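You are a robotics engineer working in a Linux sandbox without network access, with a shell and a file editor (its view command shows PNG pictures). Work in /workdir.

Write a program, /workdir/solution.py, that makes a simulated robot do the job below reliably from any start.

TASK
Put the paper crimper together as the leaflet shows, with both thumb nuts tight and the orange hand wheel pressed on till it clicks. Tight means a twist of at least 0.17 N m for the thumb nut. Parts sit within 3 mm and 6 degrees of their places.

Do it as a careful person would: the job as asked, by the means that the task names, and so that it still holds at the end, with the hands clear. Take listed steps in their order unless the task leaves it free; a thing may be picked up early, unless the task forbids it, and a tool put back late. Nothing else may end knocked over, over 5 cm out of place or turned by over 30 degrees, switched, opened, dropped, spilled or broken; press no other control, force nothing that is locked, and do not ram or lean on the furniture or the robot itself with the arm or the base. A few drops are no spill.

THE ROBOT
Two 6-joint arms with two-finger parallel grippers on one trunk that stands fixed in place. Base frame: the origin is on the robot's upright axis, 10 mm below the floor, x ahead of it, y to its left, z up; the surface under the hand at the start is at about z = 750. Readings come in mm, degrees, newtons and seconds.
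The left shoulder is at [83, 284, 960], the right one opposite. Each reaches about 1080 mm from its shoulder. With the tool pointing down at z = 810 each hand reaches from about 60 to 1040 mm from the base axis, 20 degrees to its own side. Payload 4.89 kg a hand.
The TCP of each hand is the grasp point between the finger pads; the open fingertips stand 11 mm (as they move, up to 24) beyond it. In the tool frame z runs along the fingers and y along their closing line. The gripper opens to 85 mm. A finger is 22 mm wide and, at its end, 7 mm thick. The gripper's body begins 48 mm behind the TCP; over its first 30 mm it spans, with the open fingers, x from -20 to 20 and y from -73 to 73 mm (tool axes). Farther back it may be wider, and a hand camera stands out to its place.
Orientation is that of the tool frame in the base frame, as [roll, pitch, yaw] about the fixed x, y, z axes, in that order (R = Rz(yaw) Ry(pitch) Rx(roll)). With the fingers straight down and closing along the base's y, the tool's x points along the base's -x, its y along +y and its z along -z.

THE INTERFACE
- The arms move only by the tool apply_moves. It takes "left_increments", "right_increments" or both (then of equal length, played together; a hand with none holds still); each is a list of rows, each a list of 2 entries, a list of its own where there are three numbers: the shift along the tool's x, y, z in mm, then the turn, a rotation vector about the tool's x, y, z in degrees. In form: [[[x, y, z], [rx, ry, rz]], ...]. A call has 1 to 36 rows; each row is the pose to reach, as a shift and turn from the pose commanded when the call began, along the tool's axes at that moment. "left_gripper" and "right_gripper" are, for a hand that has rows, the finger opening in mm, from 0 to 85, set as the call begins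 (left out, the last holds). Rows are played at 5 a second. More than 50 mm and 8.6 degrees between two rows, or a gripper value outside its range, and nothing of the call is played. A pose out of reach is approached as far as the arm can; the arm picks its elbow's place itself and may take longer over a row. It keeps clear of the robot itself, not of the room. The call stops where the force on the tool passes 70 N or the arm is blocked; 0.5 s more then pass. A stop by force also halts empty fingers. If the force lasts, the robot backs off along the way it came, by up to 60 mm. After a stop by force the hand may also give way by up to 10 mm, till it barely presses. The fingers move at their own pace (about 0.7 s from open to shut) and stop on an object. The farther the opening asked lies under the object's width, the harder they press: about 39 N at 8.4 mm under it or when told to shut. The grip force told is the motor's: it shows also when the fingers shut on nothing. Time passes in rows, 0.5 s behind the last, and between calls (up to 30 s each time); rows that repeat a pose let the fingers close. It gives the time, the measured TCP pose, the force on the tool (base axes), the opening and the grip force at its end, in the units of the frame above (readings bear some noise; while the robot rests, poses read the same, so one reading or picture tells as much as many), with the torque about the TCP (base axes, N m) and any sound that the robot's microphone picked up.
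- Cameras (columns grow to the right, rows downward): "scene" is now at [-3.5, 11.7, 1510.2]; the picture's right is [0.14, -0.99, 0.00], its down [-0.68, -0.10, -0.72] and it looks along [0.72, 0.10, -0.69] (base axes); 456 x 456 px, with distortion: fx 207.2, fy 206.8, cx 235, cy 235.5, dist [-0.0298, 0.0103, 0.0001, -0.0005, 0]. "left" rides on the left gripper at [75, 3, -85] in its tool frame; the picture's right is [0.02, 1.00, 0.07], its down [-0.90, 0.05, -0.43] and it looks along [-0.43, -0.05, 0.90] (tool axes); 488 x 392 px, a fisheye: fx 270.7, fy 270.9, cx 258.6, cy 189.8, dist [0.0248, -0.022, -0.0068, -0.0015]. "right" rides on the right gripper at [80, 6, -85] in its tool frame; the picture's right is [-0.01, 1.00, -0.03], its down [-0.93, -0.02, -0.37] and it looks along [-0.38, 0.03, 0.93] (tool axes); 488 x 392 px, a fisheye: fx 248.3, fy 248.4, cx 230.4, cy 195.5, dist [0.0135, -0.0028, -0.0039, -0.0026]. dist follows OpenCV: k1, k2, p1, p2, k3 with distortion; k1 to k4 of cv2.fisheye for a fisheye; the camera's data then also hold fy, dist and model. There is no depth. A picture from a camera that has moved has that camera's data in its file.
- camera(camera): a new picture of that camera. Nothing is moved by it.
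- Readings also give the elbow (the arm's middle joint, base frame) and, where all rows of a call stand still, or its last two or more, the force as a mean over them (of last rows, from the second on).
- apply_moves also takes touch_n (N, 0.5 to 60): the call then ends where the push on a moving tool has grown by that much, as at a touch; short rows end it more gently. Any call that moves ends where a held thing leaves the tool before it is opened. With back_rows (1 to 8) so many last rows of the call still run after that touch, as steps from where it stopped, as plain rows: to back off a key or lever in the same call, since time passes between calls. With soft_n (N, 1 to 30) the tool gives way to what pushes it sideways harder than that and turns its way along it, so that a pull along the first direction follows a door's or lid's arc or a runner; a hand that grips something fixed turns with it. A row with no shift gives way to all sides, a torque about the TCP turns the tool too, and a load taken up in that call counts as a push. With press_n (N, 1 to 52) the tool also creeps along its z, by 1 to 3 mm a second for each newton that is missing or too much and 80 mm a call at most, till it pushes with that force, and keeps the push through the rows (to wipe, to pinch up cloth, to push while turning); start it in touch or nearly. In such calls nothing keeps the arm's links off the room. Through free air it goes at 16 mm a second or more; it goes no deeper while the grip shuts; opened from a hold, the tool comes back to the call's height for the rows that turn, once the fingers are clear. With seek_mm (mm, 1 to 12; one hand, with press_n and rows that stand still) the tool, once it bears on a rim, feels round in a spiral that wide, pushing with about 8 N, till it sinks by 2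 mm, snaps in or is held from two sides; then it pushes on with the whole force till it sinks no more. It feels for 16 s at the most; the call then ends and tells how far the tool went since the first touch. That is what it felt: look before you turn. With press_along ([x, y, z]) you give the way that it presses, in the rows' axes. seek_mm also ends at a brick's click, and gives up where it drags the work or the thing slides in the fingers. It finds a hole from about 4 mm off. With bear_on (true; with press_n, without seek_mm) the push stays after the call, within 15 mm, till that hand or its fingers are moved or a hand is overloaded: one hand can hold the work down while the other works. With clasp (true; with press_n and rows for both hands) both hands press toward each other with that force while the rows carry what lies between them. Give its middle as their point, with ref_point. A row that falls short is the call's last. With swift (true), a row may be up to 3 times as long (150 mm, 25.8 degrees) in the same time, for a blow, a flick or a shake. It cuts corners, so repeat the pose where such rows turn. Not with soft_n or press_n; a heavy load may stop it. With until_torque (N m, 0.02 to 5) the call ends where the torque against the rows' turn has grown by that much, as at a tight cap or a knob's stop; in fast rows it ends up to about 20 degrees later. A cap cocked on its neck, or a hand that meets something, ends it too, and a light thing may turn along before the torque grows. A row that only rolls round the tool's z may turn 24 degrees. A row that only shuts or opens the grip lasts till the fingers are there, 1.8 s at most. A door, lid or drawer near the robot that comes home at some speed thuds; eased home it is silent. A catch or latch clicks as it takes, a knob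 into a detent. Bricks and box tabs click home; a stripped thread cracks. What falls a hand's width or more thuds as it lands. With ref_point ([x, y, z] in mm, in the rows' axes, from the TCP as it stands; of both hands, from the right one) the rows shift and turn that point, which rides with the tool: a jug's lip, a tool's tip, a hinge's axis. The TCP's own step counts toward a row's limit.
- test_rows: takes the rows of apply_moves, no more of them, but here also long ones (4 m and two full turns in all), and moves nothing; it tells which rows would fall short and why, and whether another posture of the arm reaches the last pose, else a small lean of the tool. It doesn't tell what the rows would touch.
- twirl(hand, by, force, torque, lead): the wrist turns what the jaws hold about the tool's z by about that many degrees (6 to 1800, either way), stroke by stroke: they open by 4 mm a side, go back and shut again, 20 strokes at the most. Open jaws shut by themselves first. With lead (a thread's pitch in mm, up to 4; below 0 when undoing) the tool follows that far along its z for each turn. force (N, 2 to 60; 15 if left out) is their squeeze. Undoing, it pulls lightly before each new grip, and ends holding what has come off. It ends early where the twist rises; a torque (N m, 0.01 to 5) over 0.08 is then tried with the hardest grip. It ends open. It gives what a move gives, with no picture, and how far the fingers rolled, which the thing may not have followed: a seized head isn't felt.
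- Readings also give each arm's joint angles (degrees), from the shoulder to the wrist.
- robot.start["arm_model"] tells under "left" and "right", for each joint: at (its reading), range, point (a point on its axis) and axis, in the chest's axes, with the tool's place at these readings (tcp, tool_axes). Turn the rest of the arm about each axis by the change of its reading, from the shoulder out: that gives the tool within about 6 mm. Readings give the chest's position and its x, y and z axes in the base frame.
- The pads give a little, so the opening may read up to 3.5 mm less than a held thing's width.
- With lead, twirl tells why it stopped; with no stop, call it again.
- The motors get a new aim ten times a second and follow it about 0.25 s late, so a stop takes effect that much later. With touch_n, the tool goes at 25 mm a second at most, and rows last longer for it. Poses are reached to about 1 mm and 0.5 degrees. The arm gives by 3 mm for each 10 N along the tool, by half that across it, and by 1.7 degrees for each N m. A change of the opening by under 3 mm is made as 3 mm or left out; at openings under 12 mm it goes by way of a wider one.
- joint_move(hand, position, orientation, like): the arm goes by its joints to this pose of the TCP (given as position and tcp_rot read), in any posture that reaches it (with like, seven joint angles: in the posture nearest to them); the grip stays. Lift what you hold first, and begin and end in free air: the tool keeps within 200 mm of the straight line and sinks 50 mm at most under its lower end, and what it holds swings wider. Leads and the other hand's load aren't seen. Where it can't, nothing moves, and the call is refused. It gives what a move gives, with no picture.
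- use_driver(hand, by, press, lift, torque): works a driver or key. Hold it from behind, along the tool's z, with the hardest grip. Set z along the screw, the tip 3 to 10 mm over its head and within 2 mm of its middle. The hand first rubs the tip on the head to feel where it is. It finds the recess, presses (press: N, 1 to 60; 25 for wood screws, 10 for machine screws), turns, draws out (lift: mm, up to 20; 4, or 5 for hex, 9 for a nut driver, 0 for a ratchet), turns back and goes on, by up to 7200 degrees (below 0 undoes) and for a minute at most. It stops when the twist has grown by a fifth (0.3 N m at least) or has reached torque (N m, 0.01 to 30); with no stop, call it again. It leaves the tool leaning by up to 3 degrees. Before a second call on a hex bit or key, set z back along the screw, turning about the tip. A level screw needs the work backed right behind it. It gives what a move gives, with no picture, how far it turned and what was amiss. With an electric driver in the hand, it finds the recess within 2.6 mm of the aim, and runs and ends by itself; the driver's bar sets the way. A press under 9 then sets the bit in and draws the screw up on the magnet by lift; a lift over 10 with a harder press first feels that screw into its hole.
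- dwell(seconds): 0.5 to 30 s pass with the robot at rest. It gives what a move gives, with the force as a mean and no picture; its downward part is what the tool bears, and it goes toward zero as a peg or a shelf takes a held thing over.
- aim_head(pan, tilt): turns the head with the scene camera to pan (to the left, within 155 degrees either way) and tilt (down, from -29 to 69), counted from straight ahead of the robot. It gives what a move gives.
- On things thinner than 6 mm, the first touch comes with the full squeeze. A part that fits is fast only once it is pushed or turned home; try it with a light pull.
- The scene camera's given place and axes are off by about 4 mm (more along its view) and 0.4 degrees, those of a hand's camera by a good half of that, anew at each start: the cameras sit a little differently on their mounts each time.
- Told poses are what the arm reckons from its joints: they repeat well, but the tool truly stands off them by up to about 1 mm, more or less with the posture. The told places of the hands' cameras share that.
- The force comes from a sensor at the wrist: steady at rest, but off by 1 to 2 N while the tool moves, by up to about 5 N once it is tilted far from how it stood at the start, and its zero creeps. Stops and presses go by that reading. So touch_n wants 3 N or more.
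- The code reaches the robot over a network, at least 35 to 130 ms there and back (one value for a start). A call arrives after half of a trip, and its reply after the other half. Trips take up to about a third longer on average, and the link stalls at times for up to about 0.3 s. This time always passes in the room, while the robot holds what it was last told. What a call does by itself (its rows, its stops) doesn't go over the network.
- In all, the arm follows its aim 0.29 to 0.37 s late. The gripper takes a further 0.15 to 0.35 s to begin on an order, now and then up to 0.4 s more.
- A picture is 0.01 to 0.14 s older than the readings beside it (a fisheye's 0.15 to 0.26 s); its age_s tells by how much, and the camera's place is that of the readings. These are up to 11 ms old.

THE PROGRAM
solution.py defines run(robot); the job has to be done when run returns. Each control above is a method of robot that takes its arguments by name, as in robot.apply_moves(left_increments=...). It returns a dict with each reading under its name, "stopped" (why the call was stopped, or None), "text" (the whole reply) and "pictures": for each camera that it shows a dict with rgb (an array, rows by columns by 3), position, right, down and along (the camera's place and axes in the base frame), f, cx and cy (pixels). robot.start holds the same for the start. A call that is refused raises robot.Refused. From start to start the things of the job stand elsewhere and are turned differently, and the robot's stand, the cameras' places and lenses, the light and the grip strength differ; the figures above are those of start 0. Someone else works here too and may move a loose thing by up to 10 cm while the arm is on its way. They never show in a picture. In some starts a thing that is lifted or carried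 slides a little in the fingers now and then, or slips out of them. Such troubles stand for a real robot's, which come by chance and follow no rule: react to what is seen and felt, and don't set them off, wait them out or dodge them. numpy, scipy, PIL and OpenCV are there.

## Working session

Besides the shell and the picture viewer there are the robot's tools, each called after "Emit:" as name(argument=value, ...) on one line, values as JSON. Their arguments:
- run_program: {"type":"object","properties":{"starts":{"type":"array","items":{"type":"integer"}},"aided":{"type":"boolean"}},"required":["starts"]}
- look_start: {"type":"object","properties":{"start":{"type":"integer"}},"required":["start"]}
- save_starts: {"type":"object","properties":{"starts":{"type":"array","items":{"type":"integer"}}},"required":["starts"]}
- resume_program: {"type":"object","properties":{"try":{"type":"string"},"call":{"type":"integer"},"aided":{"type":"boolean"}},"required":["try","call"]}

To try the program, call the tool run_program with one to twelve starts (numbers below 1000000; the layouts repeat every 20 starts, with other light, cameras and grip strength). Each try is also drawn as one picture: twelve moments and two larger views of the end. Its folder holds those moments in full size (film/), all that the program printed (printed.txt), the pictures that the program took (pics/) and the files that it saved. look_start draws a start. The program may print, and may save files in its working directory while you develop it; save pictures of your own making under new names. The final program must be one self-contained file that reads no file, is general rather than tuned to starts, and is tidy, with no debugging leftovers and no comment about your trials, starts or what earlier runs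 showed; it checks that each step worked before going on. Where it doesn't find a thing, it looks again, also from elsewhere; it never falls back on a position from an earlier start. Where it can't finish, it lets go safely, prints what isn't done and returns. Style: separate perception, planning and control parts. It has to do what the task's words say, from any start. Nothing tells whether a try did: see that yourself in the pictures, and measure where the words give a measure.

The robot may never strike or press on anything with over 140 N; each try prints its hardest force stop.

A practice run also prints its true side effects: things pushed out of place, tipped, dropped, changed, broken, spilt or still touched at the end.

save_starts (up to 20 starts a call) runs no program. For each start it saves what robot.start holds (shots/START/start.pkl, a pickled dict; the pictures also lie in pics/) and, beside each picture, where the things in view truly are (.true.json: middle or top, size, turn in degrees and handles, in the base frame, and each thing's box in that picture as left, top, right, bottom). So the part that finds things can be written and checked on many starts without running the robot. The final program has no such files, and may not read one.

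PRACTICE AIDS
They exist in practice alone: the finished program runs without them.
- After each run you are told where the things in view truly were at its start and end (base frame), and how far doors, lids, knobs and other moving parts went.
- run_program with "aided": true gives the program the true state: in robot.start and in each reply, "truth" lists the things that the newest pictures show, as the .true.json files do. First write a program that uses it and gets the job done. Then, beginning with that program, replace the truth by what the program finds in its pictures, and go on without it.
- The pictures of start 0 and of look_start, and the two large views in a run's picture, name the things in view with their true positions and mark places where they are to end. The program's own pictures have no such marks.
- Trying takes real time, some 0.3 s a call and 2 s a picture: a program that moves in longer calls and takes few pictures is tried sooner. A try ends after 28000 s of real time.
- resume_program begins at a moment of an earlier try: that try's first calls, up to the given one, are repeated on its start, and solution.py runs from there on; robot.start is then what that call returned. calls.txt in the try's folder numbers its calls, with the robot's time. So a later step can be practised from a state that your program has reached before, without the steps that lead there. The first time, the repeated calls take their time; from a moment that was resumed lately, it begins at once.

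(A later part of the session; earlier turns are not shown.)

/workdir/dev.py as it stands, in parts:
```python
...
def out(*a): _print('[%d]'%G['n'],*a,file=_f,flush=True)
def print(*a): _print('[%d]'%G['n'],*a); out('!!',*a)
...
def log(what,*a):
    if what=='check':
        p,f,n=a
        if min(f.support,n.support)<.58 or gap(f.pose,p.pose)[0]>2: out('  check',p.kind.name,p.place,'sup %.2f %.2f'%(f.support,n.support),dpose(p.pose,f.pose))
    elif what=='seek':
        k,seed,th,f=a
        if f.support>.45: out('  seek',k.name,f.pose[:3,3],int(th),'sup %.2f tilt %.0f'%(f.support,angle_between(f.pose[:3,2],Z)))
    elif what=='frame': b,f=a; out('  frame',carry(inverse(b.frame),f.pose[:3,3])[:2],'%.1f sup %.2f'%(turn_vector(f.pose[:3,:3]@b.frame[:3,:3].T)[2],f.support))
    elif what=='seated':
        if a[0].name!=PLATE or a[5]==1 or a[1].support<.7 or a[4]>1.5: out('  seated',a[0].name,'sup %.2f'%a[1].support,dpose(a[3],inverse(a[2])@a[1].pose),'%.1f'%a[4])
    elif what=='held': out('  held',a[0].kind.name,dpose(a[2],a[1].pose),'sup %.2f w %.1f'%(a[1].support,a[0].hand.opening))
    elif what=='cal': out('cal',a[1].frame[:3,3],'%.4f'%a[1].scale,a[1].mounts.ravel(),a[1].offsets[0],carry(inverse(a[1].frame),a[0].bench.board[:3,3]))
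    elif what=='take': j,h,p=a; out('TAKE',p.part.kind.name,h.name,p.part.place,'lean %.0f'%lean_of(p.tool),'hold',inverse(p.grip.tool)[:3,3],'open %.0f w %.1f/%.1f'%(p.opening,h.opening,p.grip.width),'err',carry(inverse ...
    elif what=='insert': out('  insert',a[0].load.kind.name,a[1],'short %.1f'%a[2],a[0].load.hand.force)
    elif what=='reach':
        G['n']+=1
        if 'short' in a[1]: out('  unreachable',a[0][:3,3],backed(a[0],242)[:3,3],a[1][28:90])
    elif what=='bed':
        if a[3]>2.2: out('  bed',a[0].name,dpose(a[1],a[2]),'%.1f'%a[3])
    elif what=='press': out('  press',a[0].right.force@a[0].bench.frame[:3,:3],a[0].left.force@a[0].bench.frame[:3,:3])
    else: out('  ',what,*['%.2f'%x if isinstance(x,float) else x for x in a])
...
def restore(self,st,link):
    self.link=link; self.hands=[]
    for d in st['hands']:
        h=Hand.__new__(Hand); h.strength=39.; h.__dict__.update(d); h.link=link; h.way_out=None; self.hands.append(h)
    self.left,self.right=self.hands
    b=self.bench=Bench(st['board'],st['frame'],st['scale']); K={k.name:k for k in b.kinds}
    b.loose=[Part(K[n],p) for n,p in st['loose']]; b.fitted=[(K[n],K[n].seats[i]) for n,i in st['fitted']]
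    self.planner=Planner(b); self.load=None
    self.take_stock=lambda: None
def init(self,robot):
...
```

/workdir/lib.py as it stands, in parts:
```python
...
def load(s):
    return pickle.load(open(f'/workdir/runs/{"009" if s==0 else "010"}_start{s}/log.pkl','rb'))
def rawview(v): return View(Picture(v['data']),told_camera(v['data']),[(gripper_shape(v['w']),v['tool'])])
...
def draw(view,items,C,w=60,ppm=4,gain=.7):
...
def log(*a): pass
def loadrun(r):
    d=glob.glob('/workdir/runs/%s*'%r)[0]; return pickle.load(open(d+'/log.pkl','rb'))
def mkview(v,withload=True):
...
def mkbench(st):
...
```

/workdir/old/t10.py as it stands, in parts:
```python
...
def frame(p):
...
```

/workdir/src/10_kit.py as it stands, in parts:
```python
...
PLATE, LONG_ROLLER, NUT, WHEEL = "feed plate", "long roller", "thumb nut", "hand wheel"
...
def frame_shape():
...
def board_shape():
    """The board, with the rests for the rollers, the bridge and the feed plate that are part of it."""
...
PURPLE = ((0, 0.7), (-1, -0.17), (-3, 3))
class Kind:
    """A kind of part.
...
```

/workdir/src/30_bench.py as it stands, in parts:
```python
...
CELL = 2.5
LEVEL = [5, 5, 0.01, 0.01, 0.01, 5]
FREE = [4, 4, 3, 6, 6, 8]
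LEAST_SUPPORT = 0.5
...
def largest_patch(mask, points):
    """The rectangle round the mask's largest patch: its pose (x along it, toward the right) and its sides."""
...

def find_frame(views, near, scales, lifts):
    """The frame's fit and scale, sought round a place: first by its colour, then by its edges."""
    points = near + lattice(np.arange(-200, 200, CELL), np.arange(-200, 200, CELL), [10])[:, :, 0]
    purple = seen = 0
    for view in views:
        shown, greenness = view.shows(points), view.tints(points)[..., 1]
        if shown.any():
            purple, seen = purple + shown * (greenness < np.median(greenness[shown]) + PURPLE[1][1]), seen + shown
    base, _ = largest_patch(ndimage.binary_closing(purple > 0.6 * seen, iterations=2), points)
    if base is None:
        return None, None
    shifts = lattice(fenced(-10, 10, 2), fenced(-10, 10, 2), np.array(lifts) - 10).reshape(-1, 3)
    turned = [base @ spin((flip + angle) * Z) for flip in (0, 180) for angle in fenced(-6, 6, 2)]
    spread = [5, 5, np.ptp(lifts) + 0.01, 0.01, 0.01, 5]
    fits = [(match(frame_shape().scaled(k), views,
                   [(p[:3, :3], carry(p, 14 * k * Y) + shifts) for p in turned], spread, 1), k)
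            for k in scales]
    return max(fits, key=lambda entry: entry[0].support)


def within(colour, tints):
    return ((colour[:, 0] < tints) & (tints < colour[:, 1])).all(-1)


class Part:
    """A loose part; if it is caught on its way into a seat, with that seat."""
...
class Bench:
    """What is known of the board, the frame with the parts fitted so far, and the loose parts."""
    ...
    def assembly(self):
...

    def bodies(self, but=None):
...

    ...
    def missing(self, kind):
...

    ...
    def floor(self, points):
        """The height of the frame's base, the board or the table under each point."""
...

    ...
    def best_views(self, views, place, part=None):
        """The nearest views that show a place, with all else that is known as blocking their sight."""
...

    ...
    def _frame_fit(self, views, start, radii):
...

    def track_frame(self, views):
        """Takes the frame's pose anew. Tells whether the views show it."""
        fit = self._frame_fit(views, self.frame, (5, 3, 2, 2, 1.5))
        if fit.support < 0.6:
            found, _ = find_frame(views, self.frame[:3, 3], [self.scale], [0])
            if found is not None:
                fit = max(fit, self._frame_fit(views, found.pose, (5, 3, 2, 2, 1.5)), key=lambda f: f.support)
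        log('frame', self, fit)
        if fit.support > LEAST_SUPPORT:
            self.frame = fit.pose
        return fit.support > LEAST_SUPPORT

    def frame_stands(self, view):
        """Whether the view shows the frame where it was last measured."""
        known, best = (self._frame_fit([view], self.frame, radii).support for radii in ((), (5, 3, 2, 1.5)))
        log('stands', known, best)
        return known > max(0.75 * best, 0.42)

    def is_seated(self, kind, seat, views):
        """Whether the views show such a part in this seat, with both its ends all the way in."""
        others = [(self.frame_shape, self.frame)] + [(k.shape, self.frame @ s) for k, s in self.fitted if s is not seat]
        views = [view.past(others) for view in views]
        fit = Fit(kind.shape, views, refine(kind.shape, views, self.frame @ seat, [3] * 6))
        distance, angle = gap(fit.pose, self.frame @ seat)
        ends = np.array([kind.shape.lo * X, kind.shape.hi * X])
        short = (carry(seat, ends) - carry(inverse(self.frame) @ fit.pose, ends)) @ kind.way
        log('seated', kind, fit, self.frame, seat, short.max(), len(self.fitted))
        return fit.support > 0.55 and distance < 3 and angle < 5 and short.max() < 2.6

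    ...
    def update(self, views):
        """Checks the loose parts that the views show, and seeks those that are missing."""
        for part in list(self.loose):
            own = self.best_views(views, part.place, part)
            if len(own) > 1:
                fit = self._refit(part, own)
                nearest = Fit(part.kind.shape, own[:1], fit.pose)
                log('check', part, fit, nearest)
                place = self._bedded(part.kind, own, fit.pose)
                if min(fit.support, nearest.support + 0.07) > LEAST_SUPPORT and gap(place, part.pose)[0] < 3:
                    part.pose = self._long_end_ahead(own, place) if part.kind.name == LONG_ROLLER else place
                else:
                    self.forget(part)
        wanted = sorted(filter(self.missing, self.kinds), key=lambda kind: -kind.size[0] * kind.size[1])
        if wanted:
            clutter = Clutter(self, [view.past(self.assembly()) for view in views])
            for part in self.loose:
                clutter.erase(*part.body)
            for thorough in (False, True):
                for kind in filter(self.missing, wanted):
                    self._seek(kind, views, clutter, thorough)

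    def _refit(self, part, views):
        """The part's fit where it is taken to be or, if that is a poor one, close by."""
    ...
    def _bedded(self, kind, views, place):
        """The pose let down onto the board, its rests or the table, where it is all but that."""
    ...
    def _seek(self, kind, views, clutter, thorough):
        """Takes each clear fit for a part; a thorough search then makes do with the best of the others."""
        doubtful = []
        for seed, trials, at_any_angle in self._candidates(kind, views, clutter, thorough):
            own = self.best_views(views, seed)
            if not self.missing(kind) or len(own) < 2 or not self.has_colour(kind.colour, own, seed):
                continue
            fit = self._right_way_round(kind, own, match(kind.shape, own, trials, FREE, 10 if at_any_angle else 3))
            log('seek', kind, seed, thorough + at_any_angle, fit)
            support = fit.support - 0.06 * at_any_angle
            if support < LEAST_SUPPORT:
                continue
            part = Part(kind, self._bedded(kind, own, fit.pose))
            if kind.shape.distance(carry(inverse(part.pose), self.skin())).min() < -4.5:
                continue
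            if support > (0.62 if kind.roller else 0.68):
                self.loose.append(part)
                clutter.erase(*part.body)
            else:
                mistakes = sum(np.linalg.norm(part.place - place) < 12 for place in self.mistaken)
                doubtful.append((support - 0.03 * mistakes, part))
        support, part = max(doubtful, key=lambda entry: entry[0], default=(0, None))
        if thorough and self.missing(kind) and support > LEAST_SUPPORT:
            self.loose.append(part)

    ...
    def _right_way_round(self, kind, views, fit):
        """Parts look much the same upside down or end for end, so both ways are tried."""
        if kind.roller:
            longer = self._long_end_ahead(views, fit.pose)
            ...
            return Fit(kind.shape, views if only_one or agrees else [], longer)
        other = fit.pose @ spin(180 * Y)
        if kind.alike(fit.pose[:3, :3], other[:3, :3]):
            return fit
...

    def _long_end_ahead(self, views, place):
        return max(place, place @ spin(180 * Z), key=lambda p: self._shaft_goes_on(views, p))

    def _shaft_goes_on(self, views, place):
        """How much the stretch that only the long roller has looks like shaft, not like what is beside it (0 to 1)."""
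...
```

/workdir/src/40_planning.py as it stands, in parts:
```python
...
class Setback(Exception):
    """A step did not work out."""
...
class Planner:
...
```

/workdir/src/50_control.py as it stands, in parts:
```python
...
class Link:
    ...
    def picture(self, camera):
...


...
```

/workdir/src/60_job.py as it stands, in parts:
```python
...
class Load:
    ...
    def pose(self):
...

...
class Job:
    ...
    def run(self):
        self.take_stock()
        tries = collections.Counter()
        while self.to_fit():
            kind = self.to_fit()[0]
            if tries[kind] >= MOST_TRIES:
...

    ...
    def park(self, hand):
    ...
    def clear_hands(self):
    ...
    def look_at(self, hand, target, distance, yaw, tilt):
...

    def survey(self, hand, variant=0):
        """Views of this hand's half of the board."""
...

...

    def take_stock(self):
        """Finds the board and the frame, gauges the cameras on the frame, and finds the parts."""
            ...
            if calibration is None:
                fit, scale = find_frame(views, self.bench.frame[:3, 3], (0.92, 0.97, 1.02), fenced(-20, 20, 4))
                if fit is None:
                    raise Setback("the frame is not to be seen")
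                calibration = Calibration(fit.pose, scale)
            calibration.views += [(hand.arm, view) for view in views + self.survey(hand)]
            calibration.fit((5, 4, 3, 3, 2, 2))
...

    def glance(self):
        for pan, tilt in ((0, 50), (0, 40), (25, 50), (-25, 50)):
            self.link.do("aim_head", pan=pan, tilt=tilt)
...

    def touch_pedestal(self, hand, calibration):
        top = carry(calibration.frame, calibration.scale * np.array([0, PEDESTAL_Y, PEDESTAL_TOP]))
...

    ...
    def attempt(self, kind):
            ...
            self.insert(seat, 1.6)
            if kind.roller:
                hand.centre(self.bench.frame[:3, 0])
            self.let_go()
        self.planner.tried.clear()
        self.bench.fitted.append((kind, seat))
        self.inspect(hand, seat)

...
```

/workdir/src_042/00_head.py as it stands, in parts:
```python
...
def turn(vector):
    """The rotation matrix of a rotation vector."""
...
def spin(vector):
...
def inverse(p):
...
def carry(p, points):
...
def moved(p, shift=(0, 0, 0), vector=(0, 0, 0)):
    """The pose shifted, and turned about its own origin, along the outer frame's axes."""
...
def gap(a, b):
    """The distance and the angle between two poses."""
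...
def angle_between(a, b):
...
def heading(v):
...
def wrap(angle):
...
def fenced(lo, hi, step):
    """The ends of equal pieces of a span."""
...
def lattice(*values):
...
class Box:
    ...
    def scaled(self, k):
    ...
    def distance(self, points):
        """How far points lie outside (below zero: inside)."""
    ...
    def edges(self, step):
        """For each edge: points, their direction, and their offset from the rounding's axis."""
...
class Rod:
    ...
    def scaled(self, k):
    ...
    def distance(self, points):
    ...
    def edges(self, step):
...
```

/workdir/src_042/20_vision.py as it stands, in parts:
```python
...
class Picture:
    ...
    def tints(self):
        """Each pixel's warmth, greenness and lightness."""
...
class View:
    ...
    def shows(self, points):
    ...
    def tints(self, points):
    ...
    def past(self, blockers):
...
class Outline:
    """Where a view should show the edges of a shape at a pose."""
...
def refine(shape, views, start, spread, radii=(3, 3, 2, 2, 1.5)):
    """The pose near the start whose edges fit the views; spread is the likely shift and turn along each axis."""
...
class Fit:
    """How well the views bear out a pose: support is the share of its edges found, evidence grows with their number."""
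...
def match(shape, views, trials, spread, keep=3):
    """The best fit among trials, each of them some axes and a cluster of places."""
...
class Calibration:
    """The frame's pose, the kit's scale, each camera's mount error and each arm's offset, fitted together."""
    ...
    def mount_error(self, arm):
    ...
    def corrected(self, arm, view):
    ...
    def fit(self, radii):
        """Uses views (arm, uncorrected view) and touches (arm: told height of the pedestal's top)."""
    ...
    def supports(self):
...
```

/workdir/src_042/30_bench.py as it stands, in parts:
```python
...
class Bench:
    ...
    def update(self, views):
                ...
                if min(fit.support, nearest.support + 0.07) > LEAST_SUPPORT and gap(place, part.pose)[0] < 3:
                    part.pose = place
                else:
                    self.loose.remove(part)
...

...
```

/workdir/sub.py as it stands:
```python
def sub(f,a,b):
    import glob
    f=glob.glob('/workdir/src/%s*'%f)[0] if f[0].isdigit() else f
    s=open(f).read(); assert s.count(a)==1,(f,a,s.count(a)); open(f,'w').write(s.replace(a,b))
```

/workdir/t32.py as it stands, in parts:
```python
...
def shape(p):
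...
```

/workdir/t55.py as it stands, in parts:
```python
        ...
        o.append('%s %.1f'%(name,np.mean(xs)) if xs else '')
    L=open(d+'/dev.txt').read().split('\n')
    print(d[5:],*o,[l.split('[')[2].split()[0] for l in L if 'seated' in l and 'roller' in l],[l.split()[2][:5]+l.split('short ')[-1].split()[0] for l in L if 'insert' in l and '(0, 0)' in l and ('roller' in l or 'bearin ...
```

```bash
cd /workdir && cp -r src src_046 && python - <<'E'
from sub import sub
sub('30','''        other = fit.pose @ spin(180 * Y)
''','''        bulk = kind.shape.solids[0]
        other = fit.pose @ pose(bulk.lo + bulk.hi, turn(180 * Y))
''')
E
cat > t63.py <<'E'
exec(open('lib.py').read())
# margins of right-way-round at close looks
R=collections.defaultdict(list)
for d in sorted(sum([glob.glob('runs/%s*'%p) for p in sys.argv[1:]],[])):
    D=pickle.load(open(d+'/log.pkl','rb')); V=D['views']
    takes=[(int(l[1:l.index(']')]),l) for l in open(d+'/dev.txt') if ' TAKE ' in l]
    for n,l in takes:
        vs=[v for v in V if v['n']<n][-3:-1]
        st=vs[1]['state']; B=mkbench(st); views=[mkview(v) for v in vs]
        c=np.array(l[l.index('[',6)+1:l.index(']',l.index('[',6))].split(),float)
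        if not B.loose: continue
        p=min(B.loose,key=lambda p:np.linalg.norm(p.place-c)); k=p.kind
        if k.roller or 'white' in k.name or k.name=='bridge': continue
        own=B.best_views(views,p.place,p)
        if len(own)<2: continue
        f=B._refit(p,own); bulk=k.shape.solids[0]
        o=Fit(k.shape,own,refine(k.shape,own,f.pose@pose(bulk.lo+bulk.hi,turn(180*Y)),FREE))
        R[k.name].append((f.support-o.support,f.evidence/max(o.evidence,1),d[5:],n,f.support,angle_between(f.pose[:3,2],Z)))
for k,r in R.items():
    r.sort(); print(k,len(r),'median',np.median([x[0] for x in r]).round(3),np.median([x[1] for x in r]).round(2))
    for x in r[:5]: print('    %.3f %.2f %s %d sup %.2f tilt %.0f'%x)
E
time python t63.py 025 042 045 046
```

```text
feed plate 35 median 0.053 1.53
    -0.020 1.19 042_start13 61 sup 0.69 tilt 2
    0.002 1.29 046_start13 61 sup 0.70 tilt 2
    0.006 1.39 045_start0 101 sup 0.71 tilt 13
    0.012 1.43 045_start3 113 sup 0.79 tilt 14
    0.023 1.39 045_start18 62 sup 0.75 tilt 2
brass bearing 70 median 0.03 1.29
    -0.005 1.09 046_start17 178 sup 0.84 tilt 2
    -0.001 1.19 025_start1 91 sup 0.89 tilt 1
    0.001 1.20 045_start3 302 sup 0.87 tilt 1
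    0.004 1.20 045_start16 170 sup 0.88 tilt 1
    0.007 1.21 042_start18 92 sup 0.87 tilt 2
black bearing 45 median 0.142 1.31
    0.101 1.15 046_start8 424 sup 0.82 tilt 1
    0.109 1.16 025_start5 415 sup 0.81 tilt 3
    0.110 1.23 042_start13 399 sup 0.80 tilt 2
    0.116 1.29 025_start2 329 sup 0.78 tilt 4
    0.117 1.26 046_start5 482 sup 0.80 tilt 2
thumb nut 44 median 0.338 2.79
    -0.036 1.29 046_start11 759 sup 0.80 tilt 179
    0.125 1.55 046_start11 739 sup 0.77 tilt 91
    0.245 2.74 046_start11 873 sup 0.79 tilt 92
    0.272 5.06 046_start13 613 sup 0.76 tilt 3
    0.283 2.52 042_start12 425 sup 0.84 tilt 2
hand wheel 29 median 0.318 2.25
    -0.247 0.48 046_start17 904 sup 0.58 tilt 89
    -0.120 0.61 046_start17 952 sup 0.64 tilt 90
    -0.075 1.30 046_start11 1076 sup 0.77 tilt 167
    -0.037 1.47 046_start8 939 sup 0.77 tilt 169
    0.092 0.83 046_start17 976 sup 0.83 tilt 0
real	0m16.275s
user	0m14.504s
sys	0m1.597s
```

```bash
cd /workdir && python - <<'E'
from sub import sub
sub('30','''        if kind.roller:
            longer = self._long_end_ahead(views, fit.pose)
            only_one = sum(self.missing(other) for other in self.kinds if other.roller) == 1
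            agrees = (self._shaft_goes_on(views, longer) > 0.68) == (kind.name == LONG_ROLLER)
            return Fit(kind.shape, views if only_one or agrees else [], longer)
''','''        if kind.roller:
            return Fit(kind.shape, views, max(fit.pose, fit.pose @ spin(180 * Z), key=lambda p: self._shaft_goes_on(views, p)))
''')
sub('30','''    def _long_end_ahead(self, views, place):
        return max(place, place @ spin(180 * Z), key=lambda p: self._shaft_goes_on(views, p))
''','''    def _is_other_roller(self, kind, views, place):
        in_doubt = kind.roller and all(self.missing(other) for other in self.kinds if other.roller)
        return in_doubt and (self._shaft_goes_on(views, place) > 0.68) != (kind.name == LONG_ROLLER)

    def _has_no_room(self, part):
        """Whether the part would lie in the floor or in something else."""
        skin = carry(part.pose, part.kind.shape.skin)
        overlaps = [shape.distance(carry(inverse(place), skin)).min() for shape, place in self.bodies()]
        overlaps.append(part.kind.shape.distance(carry(inverse(part.pose), self.skin())).min())
        return min(overlaps) < -4.5 or np.percentile(skin[:, 2] - self.floor(skin), 3) < -4.5
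''')
sub('30','''            if support < LEAST_SUPPORT:
                continue
            part = Part(kind, self._bedded(kind, own, fit.pose))
            if kind.shape.distance(carry(inverse(part.pose), self.skin())).min() < -4.5:
                continue
''','''            if support < LEAST_SUPPORT or self._is_other_roller(kind, own, fit.pose):
                continue
            part = Part(kind, self._bedded(kind, own, fit.pose))
            if self._has_no_room(part):
                continue
''')
sub('30','''                fit = self._refit(part, own)
''','''                fit = self._right_way_round(part.kind, own, self._refit(part, own))
''')
sub('30','''                    part.pose = self._long_end_ahead(own, place) if part.kind.name == LONG_ROLLER else place
''','''                    part.pose = place
''')
E
cat > t64.py <<'E'
exec(open('lib.py').read())
D=loadrun('046_start17'); V=[v for v in D['views'] if 1016<=v['n']<=1109]
true=[v for v in D['views'] if v['n']>1114][0]['state']['frame']
for a,b in zip(V[::2],V[1::2]):
    B=mkbench(a['state']); views=[mkview(a,False),mkview(b,False)]; t=time.time()
    near=B.frame[:3,3]
    points = near + lattice(np.arange(-200, 200, CELL), np.arange(-200, 200, CELL), [10])[:, :, 0]
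    purple = seen = 0
    for view in views:
        shown, greenness = view.shows(points), view.tints(points)[..., 1]
        if shown.any():
            purple, seen = purple + shown * (greenness < np.median(greenness[shown]) + PURPLE[1][1]), seen + shown
    base, s = largest_patch(ndimage.binary_closing(purple > 0.6 * seen, iterations=2), points)
    ok=B.track_frame(views)
    print(a['n'],carry(inverse(true),base[:3,3]),'%.1f'%wrap(heading(base[:3,0])-heading(true[:3,0])),np.round(s),ok,np.round(gap(B.frame,true),1),'%.1fs'%(time.time()-t))
E
python t64.py
```

```text
1019 [ 5.81  8.97 10.  ] 16.6 [185. 103.] False [45.1  7.3] 0.5s
1023 [-1.06 -1.51 10.  ] 10.9 [158. 105.] False [45.1  7.3] 0.5s
1027 [ 4.89  8.57 10.  ] 16.6 [182. 103.] False [45.1  7.3] 0.5s
1031 [ 4.41  9.41 10.  ] 17.7 [184. 102.] False [45.1  7.3] 0.5s
1035 [-0.07 -0.05 10.  ] 10.9 [160. 102.] False [45.1  7.3] 0.5s
1039 [ 5.97  8.89 10.  ] 16.6 [185. 103.] False [45.1  7.3] 0.5s
1043 [ 6.08  8.92 10.  ] 16.6 [185. 103.] False [45.1  7.3] 0.5s
1047 [-1.06 -1.51 10.  ] 10.9 [158. 105.] False [45.1  7.3] 0.5s
1051 [ 4.89  8.57 10.  ] 16.6 [182. 103.] False [45.1  7.3] 0.5s
1055 [ 4.89  8.57 10.  ] 16.6 [182. 103.] False [45.1  7.3] 0.5s
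1059 [-1.06 -1.51 10.  ] 10.9 [158. 105.] False [45.1  7.3] 0.5s
1063 [ 4.41  9.41 10.  ] 17.7 [184. 102.] False [45.1  7.3] 0.5s
1067 [ 4.89  8.57 10.  ] 16.6 [182. 103.] False [45.1  7.3] 0.5s
1071 [-6.89 12.01 10.  ] 26.3 [172.  92.] False [45.1  7.3] 0.5s
1075 [ 5.72  9.26 10.  ] 17.2 [186. 102.] False [45.1  7.3] 0.5s
1079 [ 4.53  8.89 10.  ] 17.2 [183. 102.] False [45.1  7.3] 0.5s
1083 [-0.07 -0.05 10.  ] 10.9 [160. 102.] False [45.1  7.3] 0.5s
1087 [ 6.04  8.99 10.  ] 16.7 [185. 103.] False [45.1  7.3] 0.5s
1091 [ 4.89  8.57 10.  ] 16.6 [182. 103.] False [45.1  7.3] 0.5s
1095 [-1.3  -0.28 10.  ] 10.9 [158. 102.] False [45.1  7.3] 0.5s
1099 [ 5.6   9.79 10.  ] 17.7 [186. 102.] False [45.1  7.3] 0.5s
1103 [ 4.41  9.41 10.  ] 17.7 [184. 102.] False [45.1  7.3] 0.5s
1107 [ 1.47 -5.86 10.  ] 2.3 [147. 113.] True [0.2 0.3] 0.5s
```

```bash
cd /workdir && python - <<'E'
from sub import sub
s=open('src/30_bench.py').read()
a=s.index('def find_frame'); b=s.index('def within')
s=s[:a]+'''def find_frame(views, near, scales, lifts, widely):
    """The frame's fit and scale, sought round a place: first by its colour, then by its edges."""
    points = near + lattice(np.arange(-200, 200, CELL), np.arange(-200, 200, CELL), [10])[:, :, 0]
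    purple, seen = np.zeros((2, *points.shape[:2]))
    for view in views:
        shown, greenness = view.shows(points), view.tints(points)[..., 1]
        if shown.any():
            purple += shown & (greenness < np.median(greenness[shown]) + PURPLE[1][1])
            seen += shown
    base, _ = largest_patch(ndimage.binary_closing(purple > 0.6 * seen, iterations=2), points)
    if base is None:
        return None, None
    steps, angles = ((-20, 0, 20), fenced(-30, 30, 2.5)) if widely else ([0], fenced(-6, 6, 2))
    starts = [base @ pose((x, y + 14, 0), turn(angle * Z)) for x, y, angle in itertools.product(steps, steps, angles)]
    starts += [start @ pose(-28 * Y, turn(180 * Z)) for start in starts]
    shifts = lattice(fenced(-10, 10, 2), fenced(-10, 10, 2), np.array(lifts) - 10).reshape(-1, 3)
    trials = [(start[:3, :3], start[:3, 3] + shifts) for start in starts]
    spread = [5, 5, np.ptp(lifts) + 0.01, 0.01, 0.01, 5]
    fits = [(match(frame_shape().scaled(k), views, trials, spread, 8 if widely else 1), k) for k in scales]
    return max(fits, key=lambda entry: entry[0].support)


'''+s[b:]
open('src/30_bench.py','w').write(s)
sub('30',"[self.scale], [0])","[self.scale], [0], widely=True)")
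sub('60','''                fit, scale = find_frame(views, self.bench.frame[:3, 3], (0.92, 0.97, 1.02), fenced(-20, 20, 4))
                if fit is None:
                    raise Setback("the frame is not to be seen")
                calibration = Calibration(fit.pose, scale)
''','''                calibration = Calibration(*self.locate_frame(views))
''')
sub('60','''    def touch_pedestal(self''','''    def locate_frame(self, views):
        for widely in (False, True):
            fit, scale = find_frame(views, self.bench.frame[:3, 3], (0.92, 0.97, 1.02), fenced(-20, 20, 4), widely)
            log('located', widely, fit and fit.support)
            if fit is not None and fit.support > 0.35:
                return fit.pose, scale
        raise Setback("the frame is not to be seen")

    def touch_pedestal(self''')
E
python t64.py | cut -c1-100 | awk 'NR%3==1'
cat > t65.py <<'E'
exec(open('lib.py').read())
for d in sorted(sum([glob.glob('runs/%s*'%p) for p in sys.argv[1:]],[])):
    D=pickle.load(open(d+'/log.pkl','rb')); V=D['views'][:4]; st=D['states'][min(D['states'])]; t=time.time()
    views=[mkview(v) for v in V]
    f,k=find_frame(views,V[0]['state']['frame'][:3,3],(0.92, 0.97, 1.02), fenced(-20, 20, 4),False)
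    sh=frame_shape().scaled(k); w=[Fit(sh,views,refine(sh,views,f.pose@p,[5,5,40,.01,.01,5])).support for p in (pose(-28*Y,turn(180*Z)),pose(12*X),pose(14*Y),spin(10*Z))]
    print(d[5:],'%.2f'%f.support,k,np.round(gap(f.pose,st['frame']),1),np.round(w,2),'%.1fs'%(time.time()-t))
E
python t65.py 025 026 042 046
```

```text
1019 [ 5.81  8.97 10.  ] 16.6 [185. 103.] True [0.9 0.2] 5.2s
1031 [ 4.41  9.41 10.  ] 17.7 [184. 102.] True [0.8 0.1] 4.9s
1043 [ 6.08  8.92 10.  ] 16.6 [185. 103.] True [0.5 0.3] 4.9s
1055 [ 4.89  8.57 10.  ] 16.6 [182. 103.] True [0.8 0.2] 5.2s
1067 [ 4.89  8.57 10.  ] 16.6 [182. 103.] True [0.9 0.1] 4.8s
1079 [ 4.53  8.89 10.  ] 17.2 [183. 102.] True [0.8 0.3] 4.8s
1091 [ 4.89  8.57 10.  ] 16.6 [182. 103.] True [0.8 0.2] 5.6s
1103 [ 4.41  9.41 10.  ] 17.7 [184. 102.] True [0.7 0.2] 4.8s
025_start1 0.62 0.97 [3.2 0.1] [0.28 0.35 0.28 0.21] 5.5s
025_start2 0.58 0.97 [3.3 0.3] [0.3  0.36 0.28 0.25] 5.7s
025_start3 0.48 0.97 [2.4 1.7] [0.26 0.32 0.31 0.3 ] 5.5s
025_start4 0.47 0.97 [5.7 0.3] [0.24 0.3  0.26 0.2 ] 5.8s
025_start5 0.49 0.97 [2.9 0.2] [0.26 0.31 0.26 0.24] 5.3s
025_start6 0.52 1.02 [4.4 0.2] [0.26 0.33 0.27 0.23] 4.7s
026_start7 0.54 1.02 [8.6 0.2] [0.3  0.35 0.28 0.28] 5.2s
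026_start8 0.57 0.97 [2.4 0.2] [0.31 0.38 0.3  0.27] 5.6s
026_start9 0.50 0.97 [2.6 0.2] [0.26 0.31 0.28 0.24] 5.5s
042_start12 0.67 0.97 [2.4 0.1] [0.37 0.39 0.34 0.3 ] 5.8s
042_start13 0.63 0.97 [1.5 0.3] [0.28 0.35 0.26 0.22] 5.5s
042_start15 0.60 0.97 [2.9 0. ] [0.34 0.4  0.33 0.29] 6.1s
042_start17 0.42 0.92 [5.6 0.2] [0.21 0.28 0.22 0.23] 6.2s
042_start18 0.50 0.92 [3.5 0. ] [0.29 0.35 0.33 0.26] 5.8s
042_start7 0.50 1.02 [8.6 0. ] [0.29 0.31 0.32 0.24] 5.5s
046_start1 0.59 0.97 [3.2 0.2] [0.27 0.34 0.27 0.22] 6.1s
046_start11 0.73 0.97 [1.5 0. ] [0.33 0.39 0.28 0.23] 5.9s
046_start13 0.63 0.97 [1.6 0.3] [0.27 0.35 0.26 0.2 ] 5.6s
046_start17 0.43 0.97 [7.8 1. ] [0.22 0.29 0.23 0.24] 5.8s
046_start5 0.49 0.97 [2.8 0.2] [0.26 0.31 0.27 0.24] 5.8s
046_start8 0.57 0.97 [2.5 0.3] [0.32 0.39 0.31 0.27] 5.9s
```

```bash
cd /workdir && grep -n "supports" src/*.py dev.py; cat > t65.py <<'E'
exec(open('lib.py').read())
for d in sorted(sum([glob.glob('runs/%s*'%p) for p in sys.argv[1:]],[])):
    D=pickle.load(open(d+'/log.pkl','rb')); V=D['views'][:9]; st=D['states'][min(D['states'])]; t=time.time()
    views=[mkview(v) for v in V]
    f,k=find_frame(views[:4],V[0]['state']['frame'][:3,3],(0.92, 0.97, 1.02), fenced(-20, 20, 4),False)
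    R=[]
    for p in (pose(),pose(-28*Y,turn(180*Z)),pose(16*X)):
        c=Calibration(f.pose@p,k); c.views=[(0,v) for v in views]; c.fit((5, 4, 3, 3, 2, 2))
        R.append((round(Fit(frame_shape().scaled(c.scale),[c.corrected(*e) for e in c.views],c.frame).support,2),round(gap(c.frame,st['frame'])[0],1)))
    print(d[5:],'%.2f'%f.support,k,np.array(R).tolist(),'%.1fs'%(time.time()-t))
E
python t65.py 025 026 042 046
```

```text
src/20_vision.py:242:    def supports(self):
025_start1 0.62 0.97 [[0.76, 0.4], [0.38, 26.9], [0.42, 10.7]] 7.2s
025_start2 0.58 0.97 [[0.74, 0.4], [0.38, 26.3], [0.45, 10.3]] 6.9s
025_start3 0.48 0.97 [[0.79, 0.4], [0.41, 27.2], [0.42, 12.9]] 6.9s
025_start4 0.47 0.97 [[0.77, 0.5], [0.37, 27.2], [0.43, 10.4]] 7.0s
025_start5 0.49 0.97 [[0.74, 0.8], [0.37, 28.1], [0.34, 15.4]] 6.8s
025_start6 0.52 1.02 [[0.77, 0.4], [0.38, 28.1], [0.44, 10.4]] 6.8s
026_start7 0.54 1.02 [[0.8, 0.4], [0.3, 26.1], [0.34, 17.8]] 6.9s
026_start8 0.57 0.97 [[0.77, 0.3], [0.41, 26.6], [0.43, 11.5]] 6.8s
026_start9 0.50 0.97 [[0.77, 0.4], [0.38, 27.3], [0.34, 15.1]] 6.7s
042_start12 0.67 0.97 [[0.79, 1.0], [0.42, 27.8], [0.44, 13.2]] 7.0s
042_start13 0.63 0.97 [[0.75, 0.5], [0.36, 27.1], [0.42, 10.6]] 6.8s
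042_start15 0.60 0.97 [[0.78, 0.3], [0.42, 27.5], [0.41, 14.9]] 6.9s
042_start17 0.42 0.92 [[0.75, 0.4], [0.35, 26.7], [0.37, 12.9]] 6.9s
042_start18 0.50 0.92 [[0.76, 0.2], [0.37, 27.3], [0.37, 13.1]] 7.0s
042_start7 0.50 1.02 [[0.8, 0.6], [0.37, 29.4], [0.46, 10.5]] 7.1s
046_start1 0.59 0.97 [[0.77, 0.2], [0.38, 26.9], [0.42, 10.8]] 7.1s
046_start11 0.73 0.97 [[0.77, 0.5], [0.39, 27.9], [0.43, 11.5]] 7.0s
046_start13 0.63 0.97 [[0.74, 0.3], [0.36, 27.2], [0.41, 11.0]] 7.0s
046_start17 0.43 0.97 [[0.74, 0.2], [0.36, 26.6], [0.42, 10.2]] 7.2s
046_start5 0.49 0.97 [[0.74, 0.9], [0.37, 28.1], [0.34, 14.8]] 7.1s
046_start8 0.57 0.97 [[0.78, 0.4], [0.41, 26.6], [0.41, 12.2]] 7.2s
```

```bash
cd /workdir && python - <<'E'
from sub import sub
s=open('src/60_job.py').read()
a=s.index('    def take_stock'); b=s.index('    def glance')
s=s[:a]+'''    def take_stock(self, variant):
        """Finds the board and the frame, gauges the cameras on the frame, and finds the parts."""
        self.bench = Bench(*self.glance(variant), 1.0)
        self.clear_hands()
        calibration = self.gauge(variant)
        for hand in self.hands:
            hand.offset, hand.mount_error = calibration.offsets[hand.arm], calibration.mount_error(hand.arm)
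        views = [calibration.corrected(*entry) for entry in calibration.views]
        board = moved(self.bench.board, (calibration.frame[2, 3] - self.bench.board[2, 3]) * Z)
        board = refine(board_shape().scaled(calibration.scale), views, board, [30, 30, *LEVEL[2:]], (16, 12, 8, 4, 2))
        self.bench = Bench(board, calibration.frame, calibration.scale)
        self.planner = Planner(self.bench)
        log('cal', self, calibration)
        self.bench.update(views)

    def gauge(self, variant):
        """Has each hand look at the frame from several sides, and touch it."""
        calibration, near = None, self.bench.frame[:3, 3]
        for hand in reversed(self.hands) if variant else self.hands:
            aims = (230, -80, -20), (200, -30, 20), (260, 30, -25), (200, 80, 15)
            views = [self.look_at(hand, near + 40 * Z, *aim) for aim in aims]
            if calibration is None:
                fit, scale = find_frame(views, near, (0.92, 0.97, 1.02), fenced(-20, 20, 4), widely=variant)
                if fit is None:
                    raise Setback("the frame is not to be seen")
                calibration = Calibration(fit.pose, scale)
            calibration.views += [(hand.arm, view) for view in views + self.survey(hand, variant)]
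            calibration.fit((5, 4, 3, 3, 2, 2))
            if calibration.support() < 0.55:
                raise Setback("the frame's edges are not to be made out")
            calibration.touches[hand.arm] = self.touch_pedestal(hand, calibration)
            self.park(hand)
        calibration.fit((2, 2, 1.5))
        return calibration

'''+s[b:]
a=s.index('    def locate_frame'); b=s.index('    def touch_pedestal')
s=s[:a]+s[b:]
open('src/60_job.py','w').write(s)
sub('60','''    def glance(self):
        for pan, tilt in ((0, 50), (0, 40), (25, 50), (-25, 50)):''','''    def glance(self, variant):
        for pan, tilt in ((0, 50), (0, 40), (25, 50), (-25, 50))[variant:]:''')
sub('60','''        self.take_stock()
''','''        try:
            self.take_stock(0)
        except Setback as setback:
            print(f"Looking again: {setback}")
            self.take_stock(1)
''')
sub('60',"def survey(self, hand, variant=0):","def survey(self, hand, variant):")
sub('20','''    def supports(self):
        shape = frame_shape().scaled(self.scale)
        return [Fit(shape, [self.corrected(arm, view)], self.frame).support for arm, view in self.views]
''','''    def support(self):
        views = [self.corrected(arm, view) for arm, view in self.views]
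        return Fit(frame_shape().scaled(self.scale), views, self.frame).support
''')
sub('dev.py',"self.take_stock=lambda: None","self.take_stock=lambda v: None")
sub('dev.py',"out('cal',a[1].frame[:3,3],","out('cal','%.2f'%a[1].support(),a[1].frame[:3,3],")
E
cat > t66.py <<'E'
exec(open('lib.py').read())
R=[]
for d in sorted(sum([glob.glob('runs/%s*'%p) for p in sys.argv[1:]],[])):
    D=pickle.load(open(d+'/log.pkl','rb')); V={v['n']:v for v in D['views']}
    for l in open(d+'/dev.txt'):
        if ' stands ' in l:
            v=V[int(l[1:l.index(']')])]; B=mkbench(v['state']); view=mkview(v)
            k=B._frame_fit([view],B.frame,()); f=B._frame_fit([view],B.frame,(5,3,2,1.5))
            W=[]
            for p in (pose(3*X),pose(3*Y),pose(6*X),pose(-6*Y),pose(12*X),pose(14*Y),spin(3*Z),pose(40*X)):
                k2=B._frame_fit([view],B.frame@p,()); g=B._frame_fit([view],B.frame@p,(5,3,2,1.5)); W.append((k2.support,g.support,*gap(g.pose,B.frame@p)))
            R.append((v['state']['load'][1],d[5:],v['n'],k.support,f.support,*gap(f.pose,B.frame),np.array(W)))
pickle.dump(R,open('o.pkl','wb'))
for k in dict.fromkeys(r[0] for r in R):
    A=np.array([r[3:7] for r in R if r[0]==k]); print(k,len(A),'known',np.percentile(A[:,0],[0,10,50]),'best',np.percentile(A[:,1],[0,10,50]),'gap',np.percentile(A[:,2],[50,90,100]),np.percentile(A[:,3],[50,90,100]))
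A=np.array([r[3:7] for r in R]); W=np.array([r[7] for r in R])
for name,f in dict(old=lambda a:a[...,0]>np.maximum(.75*a[...,1],.42),new=lambda a:(a[...,1]>.52)&(a[...,2]<3)&(a[...,3]<2),new2=lambda a:(a[...,1]>.52)&(a[...,2]<2.2)&(a[...,3]<1.5)).items():
    print(name,f(A).mean(),f(W).mean(0))
E
python t66.py 042 045 046
```

```text
feed plate 19 known [0.68 0.69 0.73] best [0.7  0.73 0.77] gap [0.4  0.67 0.71] [0.06 0.15 0.32]
brass bearing 35 known [0.64 0.7  0.75] best [0.65 0.74 0.79] gap [0.39 0.7  1.08] [0.19 0.44 0.75]
long roller 13 known [0.58 0.6  0.7 ] best [0.69 0.7  0.76] gap [0.69 1.06 1.25] [0.23 0.34 0.34]
white bearing 29 known [0.69 0.7  0.76] best [0.71 0.74 0.8 ] gap [0.38 0.76 1.01] [0.2  0.35 0.56]
short roller 10 known [0.56 0.62 0.67] best [0.72 0.72 0.75] gap [0.67 1.11 1.11] [0.18 0.6  0.7 ]
black bearing 24 known [0.66 0.68 0.72] best [0.69 0.7  0.77] gap [0.41 0.65 0.92] [0.26 0.4  0.47]
bridge 10 known [0.65 0.69 0.71] best [0.7  0.74 0.83] gap [0.85 1.65 2.18] [0.83 1.2  1.41]
thumb nut 19 known [0.54 0.56 0.68] best [0.57 0.6  0.73] gap [0.72 1.46 1.57] [0.34 1.06 1.97]
hand wheel 12 known [0.39 0.39 0.44] best [0.56 0.57 0.63] gap [3.61 4.7  5.01] [0.45 0.9  0.95]
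old 0.9415204678362573 [0.06 0.01 0.42 0.06 0.24 0.07 0.04 0.01]
new 0.9649122807017544 [0.57 0.69 0.11 0.06 0.01 0.05 0.02 0.  ]
new2 0.9473684210526315 [0.04 0.06 0.08 0.05 0.01 0.02 0.01 0.  ]
```

```bash
cd /workdir && cat > t67.py <<'E'
exec(open('lib.py').read())
R=[r for r in pickle.load(open('o.pkl','rb')) if r[0]==WHEEL]
ims=[]
for r in R[:1]+R[6:7]:
    D=loadrun(r[1]); v=[v for v in D['views'] if v['n']==r[2]][0]; B=mkbench(v['state']); view=mkview(v)
    f=B._frame_fit([view],B.frame,(5,3,2,1.5)); print(r[1:7],carry(inverse(B.frame),f.pose[:3,3]),carry(inverse(B.frame),view.eye))
    w=view.past(B.assembly()[1:])
    ims.append(np.hstack([cv2.resize(view.picture.rgb,(622,500)),draw(w,[(B.frame_shape,B.frame),(B.frame_shape,f.pose)],B.frame[:3,3]+40*Z,(200,166.7),3)[:500]]))
cv2.imwrite('o.png',np.vstack(ims)[...,::-1])
E
python t67.py
```

```text
('042_start12', 590, np.float64(0.4897867824729283), np.float64(0.5797553197593834), 1.5218506147904318, 0.5286321857958172) [-0.26 -1.5   0.  ] [178.14   5.74 276.33]
('046_start11', 1132, np.float64(0.4638518525402351), np.float64(0.7236454162669582), 4.315265582141888, 0.27591284819456746) [ 0.07 -4.31  0.  ] [174.21   3.76 274.03]
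```

View /workdir/o.png

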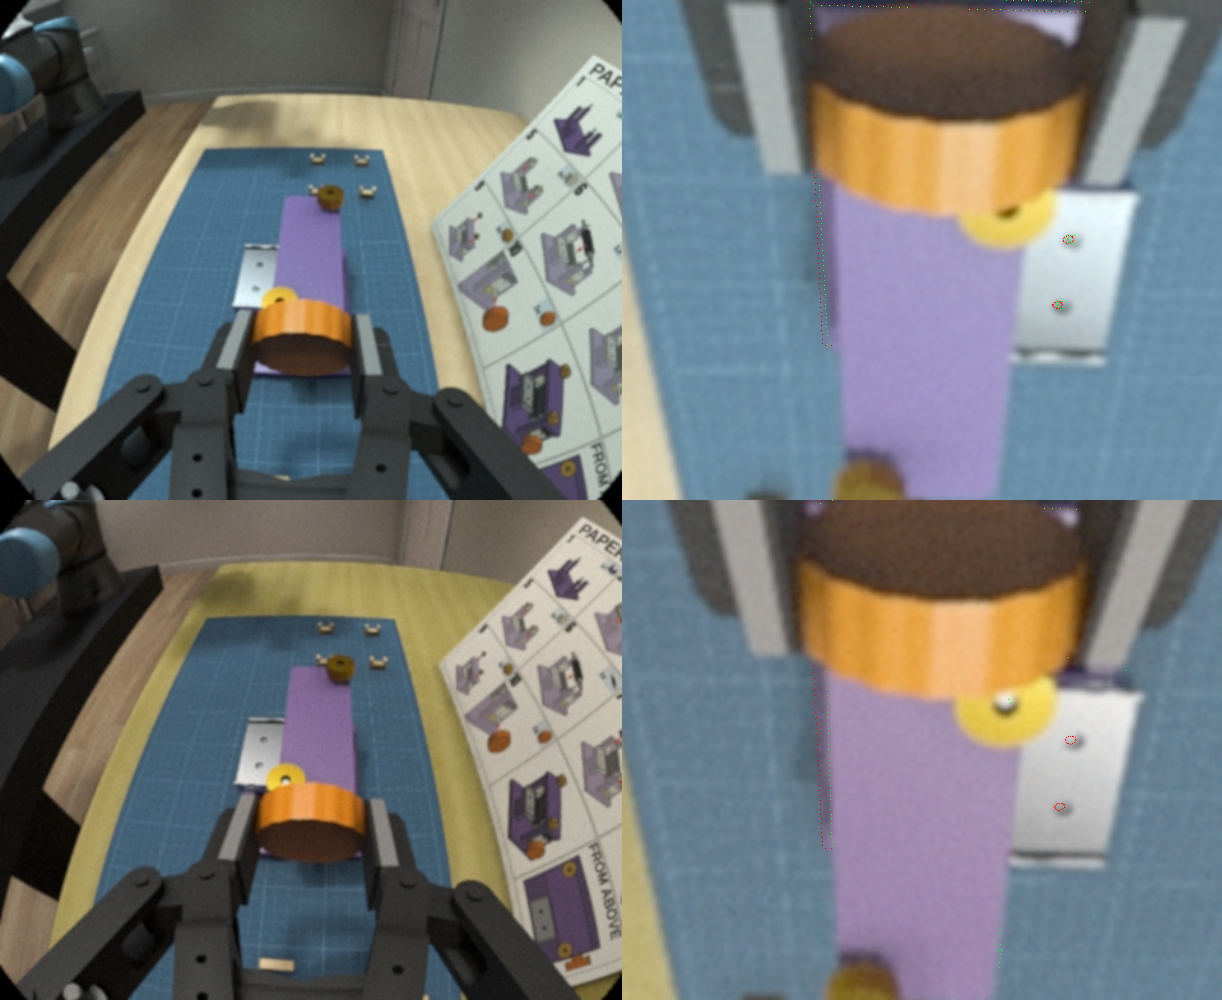

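```bash
cd /workdir && python - <<'E'
s=open('src/30_bench.py').read()
a=s.index('    def frame_stands'); b=s.index('    def is_seated')
s=s[:a]+'''    def frame_stands(self, view):
        """Whether the view shows the frame, or the fitted part that hides it, where it was last measured."""
        bodies = self.assembly()
        sights = [(view.past(other for other in bodies if other is not body), *body) for body in bodies]
        view, shape, place = max(sights, key=lambda sight: len(Outline(*sight)) * sight[1].step ** 2)
        fit = Fit(shape, [view], refine(shape, [view], place, LEVEL, (5, 3, 2, 1.5)))
        log('stands', fit.support, *gap(fit.pose, place))
        return fit.support > 0.55 and max(gap(fit.pose, place)) < 2.2

'''+s[b:]
open('src/30_bench.py','w').write(s)
E
cat > t66.py <<'E'
exec(open('lib.py').read())
R=[]
def log(w,*a): global L; L=a
for d in sorted(sum([glob.glob('runs/%s*'%p) for p in sys.argv[1:]],[])):
    D=pickle.load(open(d+'/log.pkl','rb')); V={v['n']:v for v in D['views']}
    for l in open(d+'/dev.txt'):
        if ' stands ' in l:
            v=V[int(l[1:l.index(']')])]; B=mkbench(v['state']); view=mkview(v); F=B.frame
            ok=B.frame_stands(view); a=L; W=[]
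            for p in (pose(3*X),pose(3*Y),pose(6*X),pose(-6*Y),pose(12*X),pose(14*Y),spin(3*Z),pose(40*X)):
                B.frame=F@p; W.append(B.frame_stands(view))
            R.append((v['state']['load'][1],d[5:],v['n'],ok,*a,W))
for k in dict.fromkeys(r[0] for r in R):
    A=np.array([r[3:7] for r in R if r[0]==k]); print(k,len(A),A[:,0].mean().round(2),'sup',np.percentile(A[:,1],[0,50]),'gap',np.percentile(A[:,2],[50,90,100]),np.percentile(A[:,3],[50,100]),np.mean([r[7] for r in R if r[0]==k],0))
E
python t66.py 042 045 046
```

```text
feed plate 19 1.0 sup [0.7  0.77] gap [0.4  0.67 0.71] [0.06 0.32] [0. 0. 0. 0. 0. 0. 0. 0.]
brass bearing 35 1.0 sup [0.65 0.79] gap [0.39 0.7  1.08] [0.19 0.75] [0.03 0.   0.   0.   0.   0.   0.   0.  ]
long roller 13 1.0 sup [0.69 0.76] gap [0.69 1.06 1.25] [0.23 0.34] [0.   0.15 0.   0.   0.   0.   0.   0.  ]
white bearing 29 1.0 sup [0.71 0.8 ] gap [0.38 0.76 1.01] [0.2  0.56] [0.03 0.   0.   0.   0.   0.   0.   0.  ]
short roller 10 1.0 sup [0.72 0.75] gap [0.67 1.11 1.11] [0.18 0.7 ] [0.1 0.1 0.  0.  0.  0.  0.  0. ]
black bearing 24 1.0 sup [0.69 0.77] gap [0.41 0.65 0.92] [0.26 0.47] [0. 0. 0. 0. 0. 0. 0. 0.]
bridge 10 1.0 sup [0.7  0.83] gap [0.85 1.65 2.18] [0.83 1.41] [0.1 0.3 0.5 0.2 0.  0.3 0.  0. ]
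thumb nut 19 1.0 sup [0.57 0.73] gap [0.75 1.46 1.57] [0.37 1.97] [0.11 0.11 0.05 0.   0.   0.   0.   0.  ]
hand wheel 12 0.58 sup [0.57 0.67] gap [1.61 4.64 5.01] [0.37 0.95] [0.   0.   0.   0.42 0.   0.08 0.08 0.  ]
```

```bash
cd /workdir && python - <<'E'
from sub import sub
sub('30','''        """Whether the view shows the frame, or the fitted part that hides it, where it was last measured."""
        bodies = self.assembly()
        sights = [(view.past(other for other in bodies if other is not body), *body) for body in bodies]
        view, shape, place = max(sights, key=lambda sight: len(Outline(*sight)) * sight[1].step ** 2)
        fit = Fit(shape, [view], refine(shape, [view], place, LEVEL, (5, 3, 2, 1.5)))
''','''        """Whether the view shows the frame, or the bridge once that hides it, where it was last measured."""
        bodies, names = self.assembly(), [kind.name for kind, _ in self.fitted]
        shape, place = bodies.pop(1 + names.index(BRIDGE) if BRIDGE in names else 0)
        views = [view.past(bodies)]
        fit = Fit(shape, views, refine(shape, views, place, LEVEL, (5, 3, 2, 1.5)))
''')
sub('30',"max(gap(fit.pose, place)) < 2.2","max(gap(fit.pose, place)) < 2.3")
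sub('10','''PLATE, LONG_ROLLER, NUT, WHEEL = "feed plate", "long roller", "thumb nut", "hand wheel"''','''PLATE, LONG_ROLLER, BRIDGE, NUT, WHEEL = "feed plate", "long roller", "bridge", "thumb nut", "hand wheel"''')
sub('10','Kind("bridge", ','Kind(BRIDGE, ')
E
python t66.py 042 045 046 | tail -3
```

```text
bridge 10 1.0 sup [0.7  0.83] gap [0.85 1.65 2.18] [0.83 1.41] [0.1 0.6 0.5 0.2 0.  0.3 0.  0. ]
thumb nut 19 1.0 sup [0.74 0.85] gap [0.75 1.02 1.24] [0.24 0.71] [0.47 0.11 0.53 0.   0.42 0.   0.   0.37]
hand wheel 12 1.0 sup [0.89 0.92] gap [0.85 1.86 1.99] [0.43 1.05] [0.   0.   0.   0.   1.   0.   0.25 0.  ]
```

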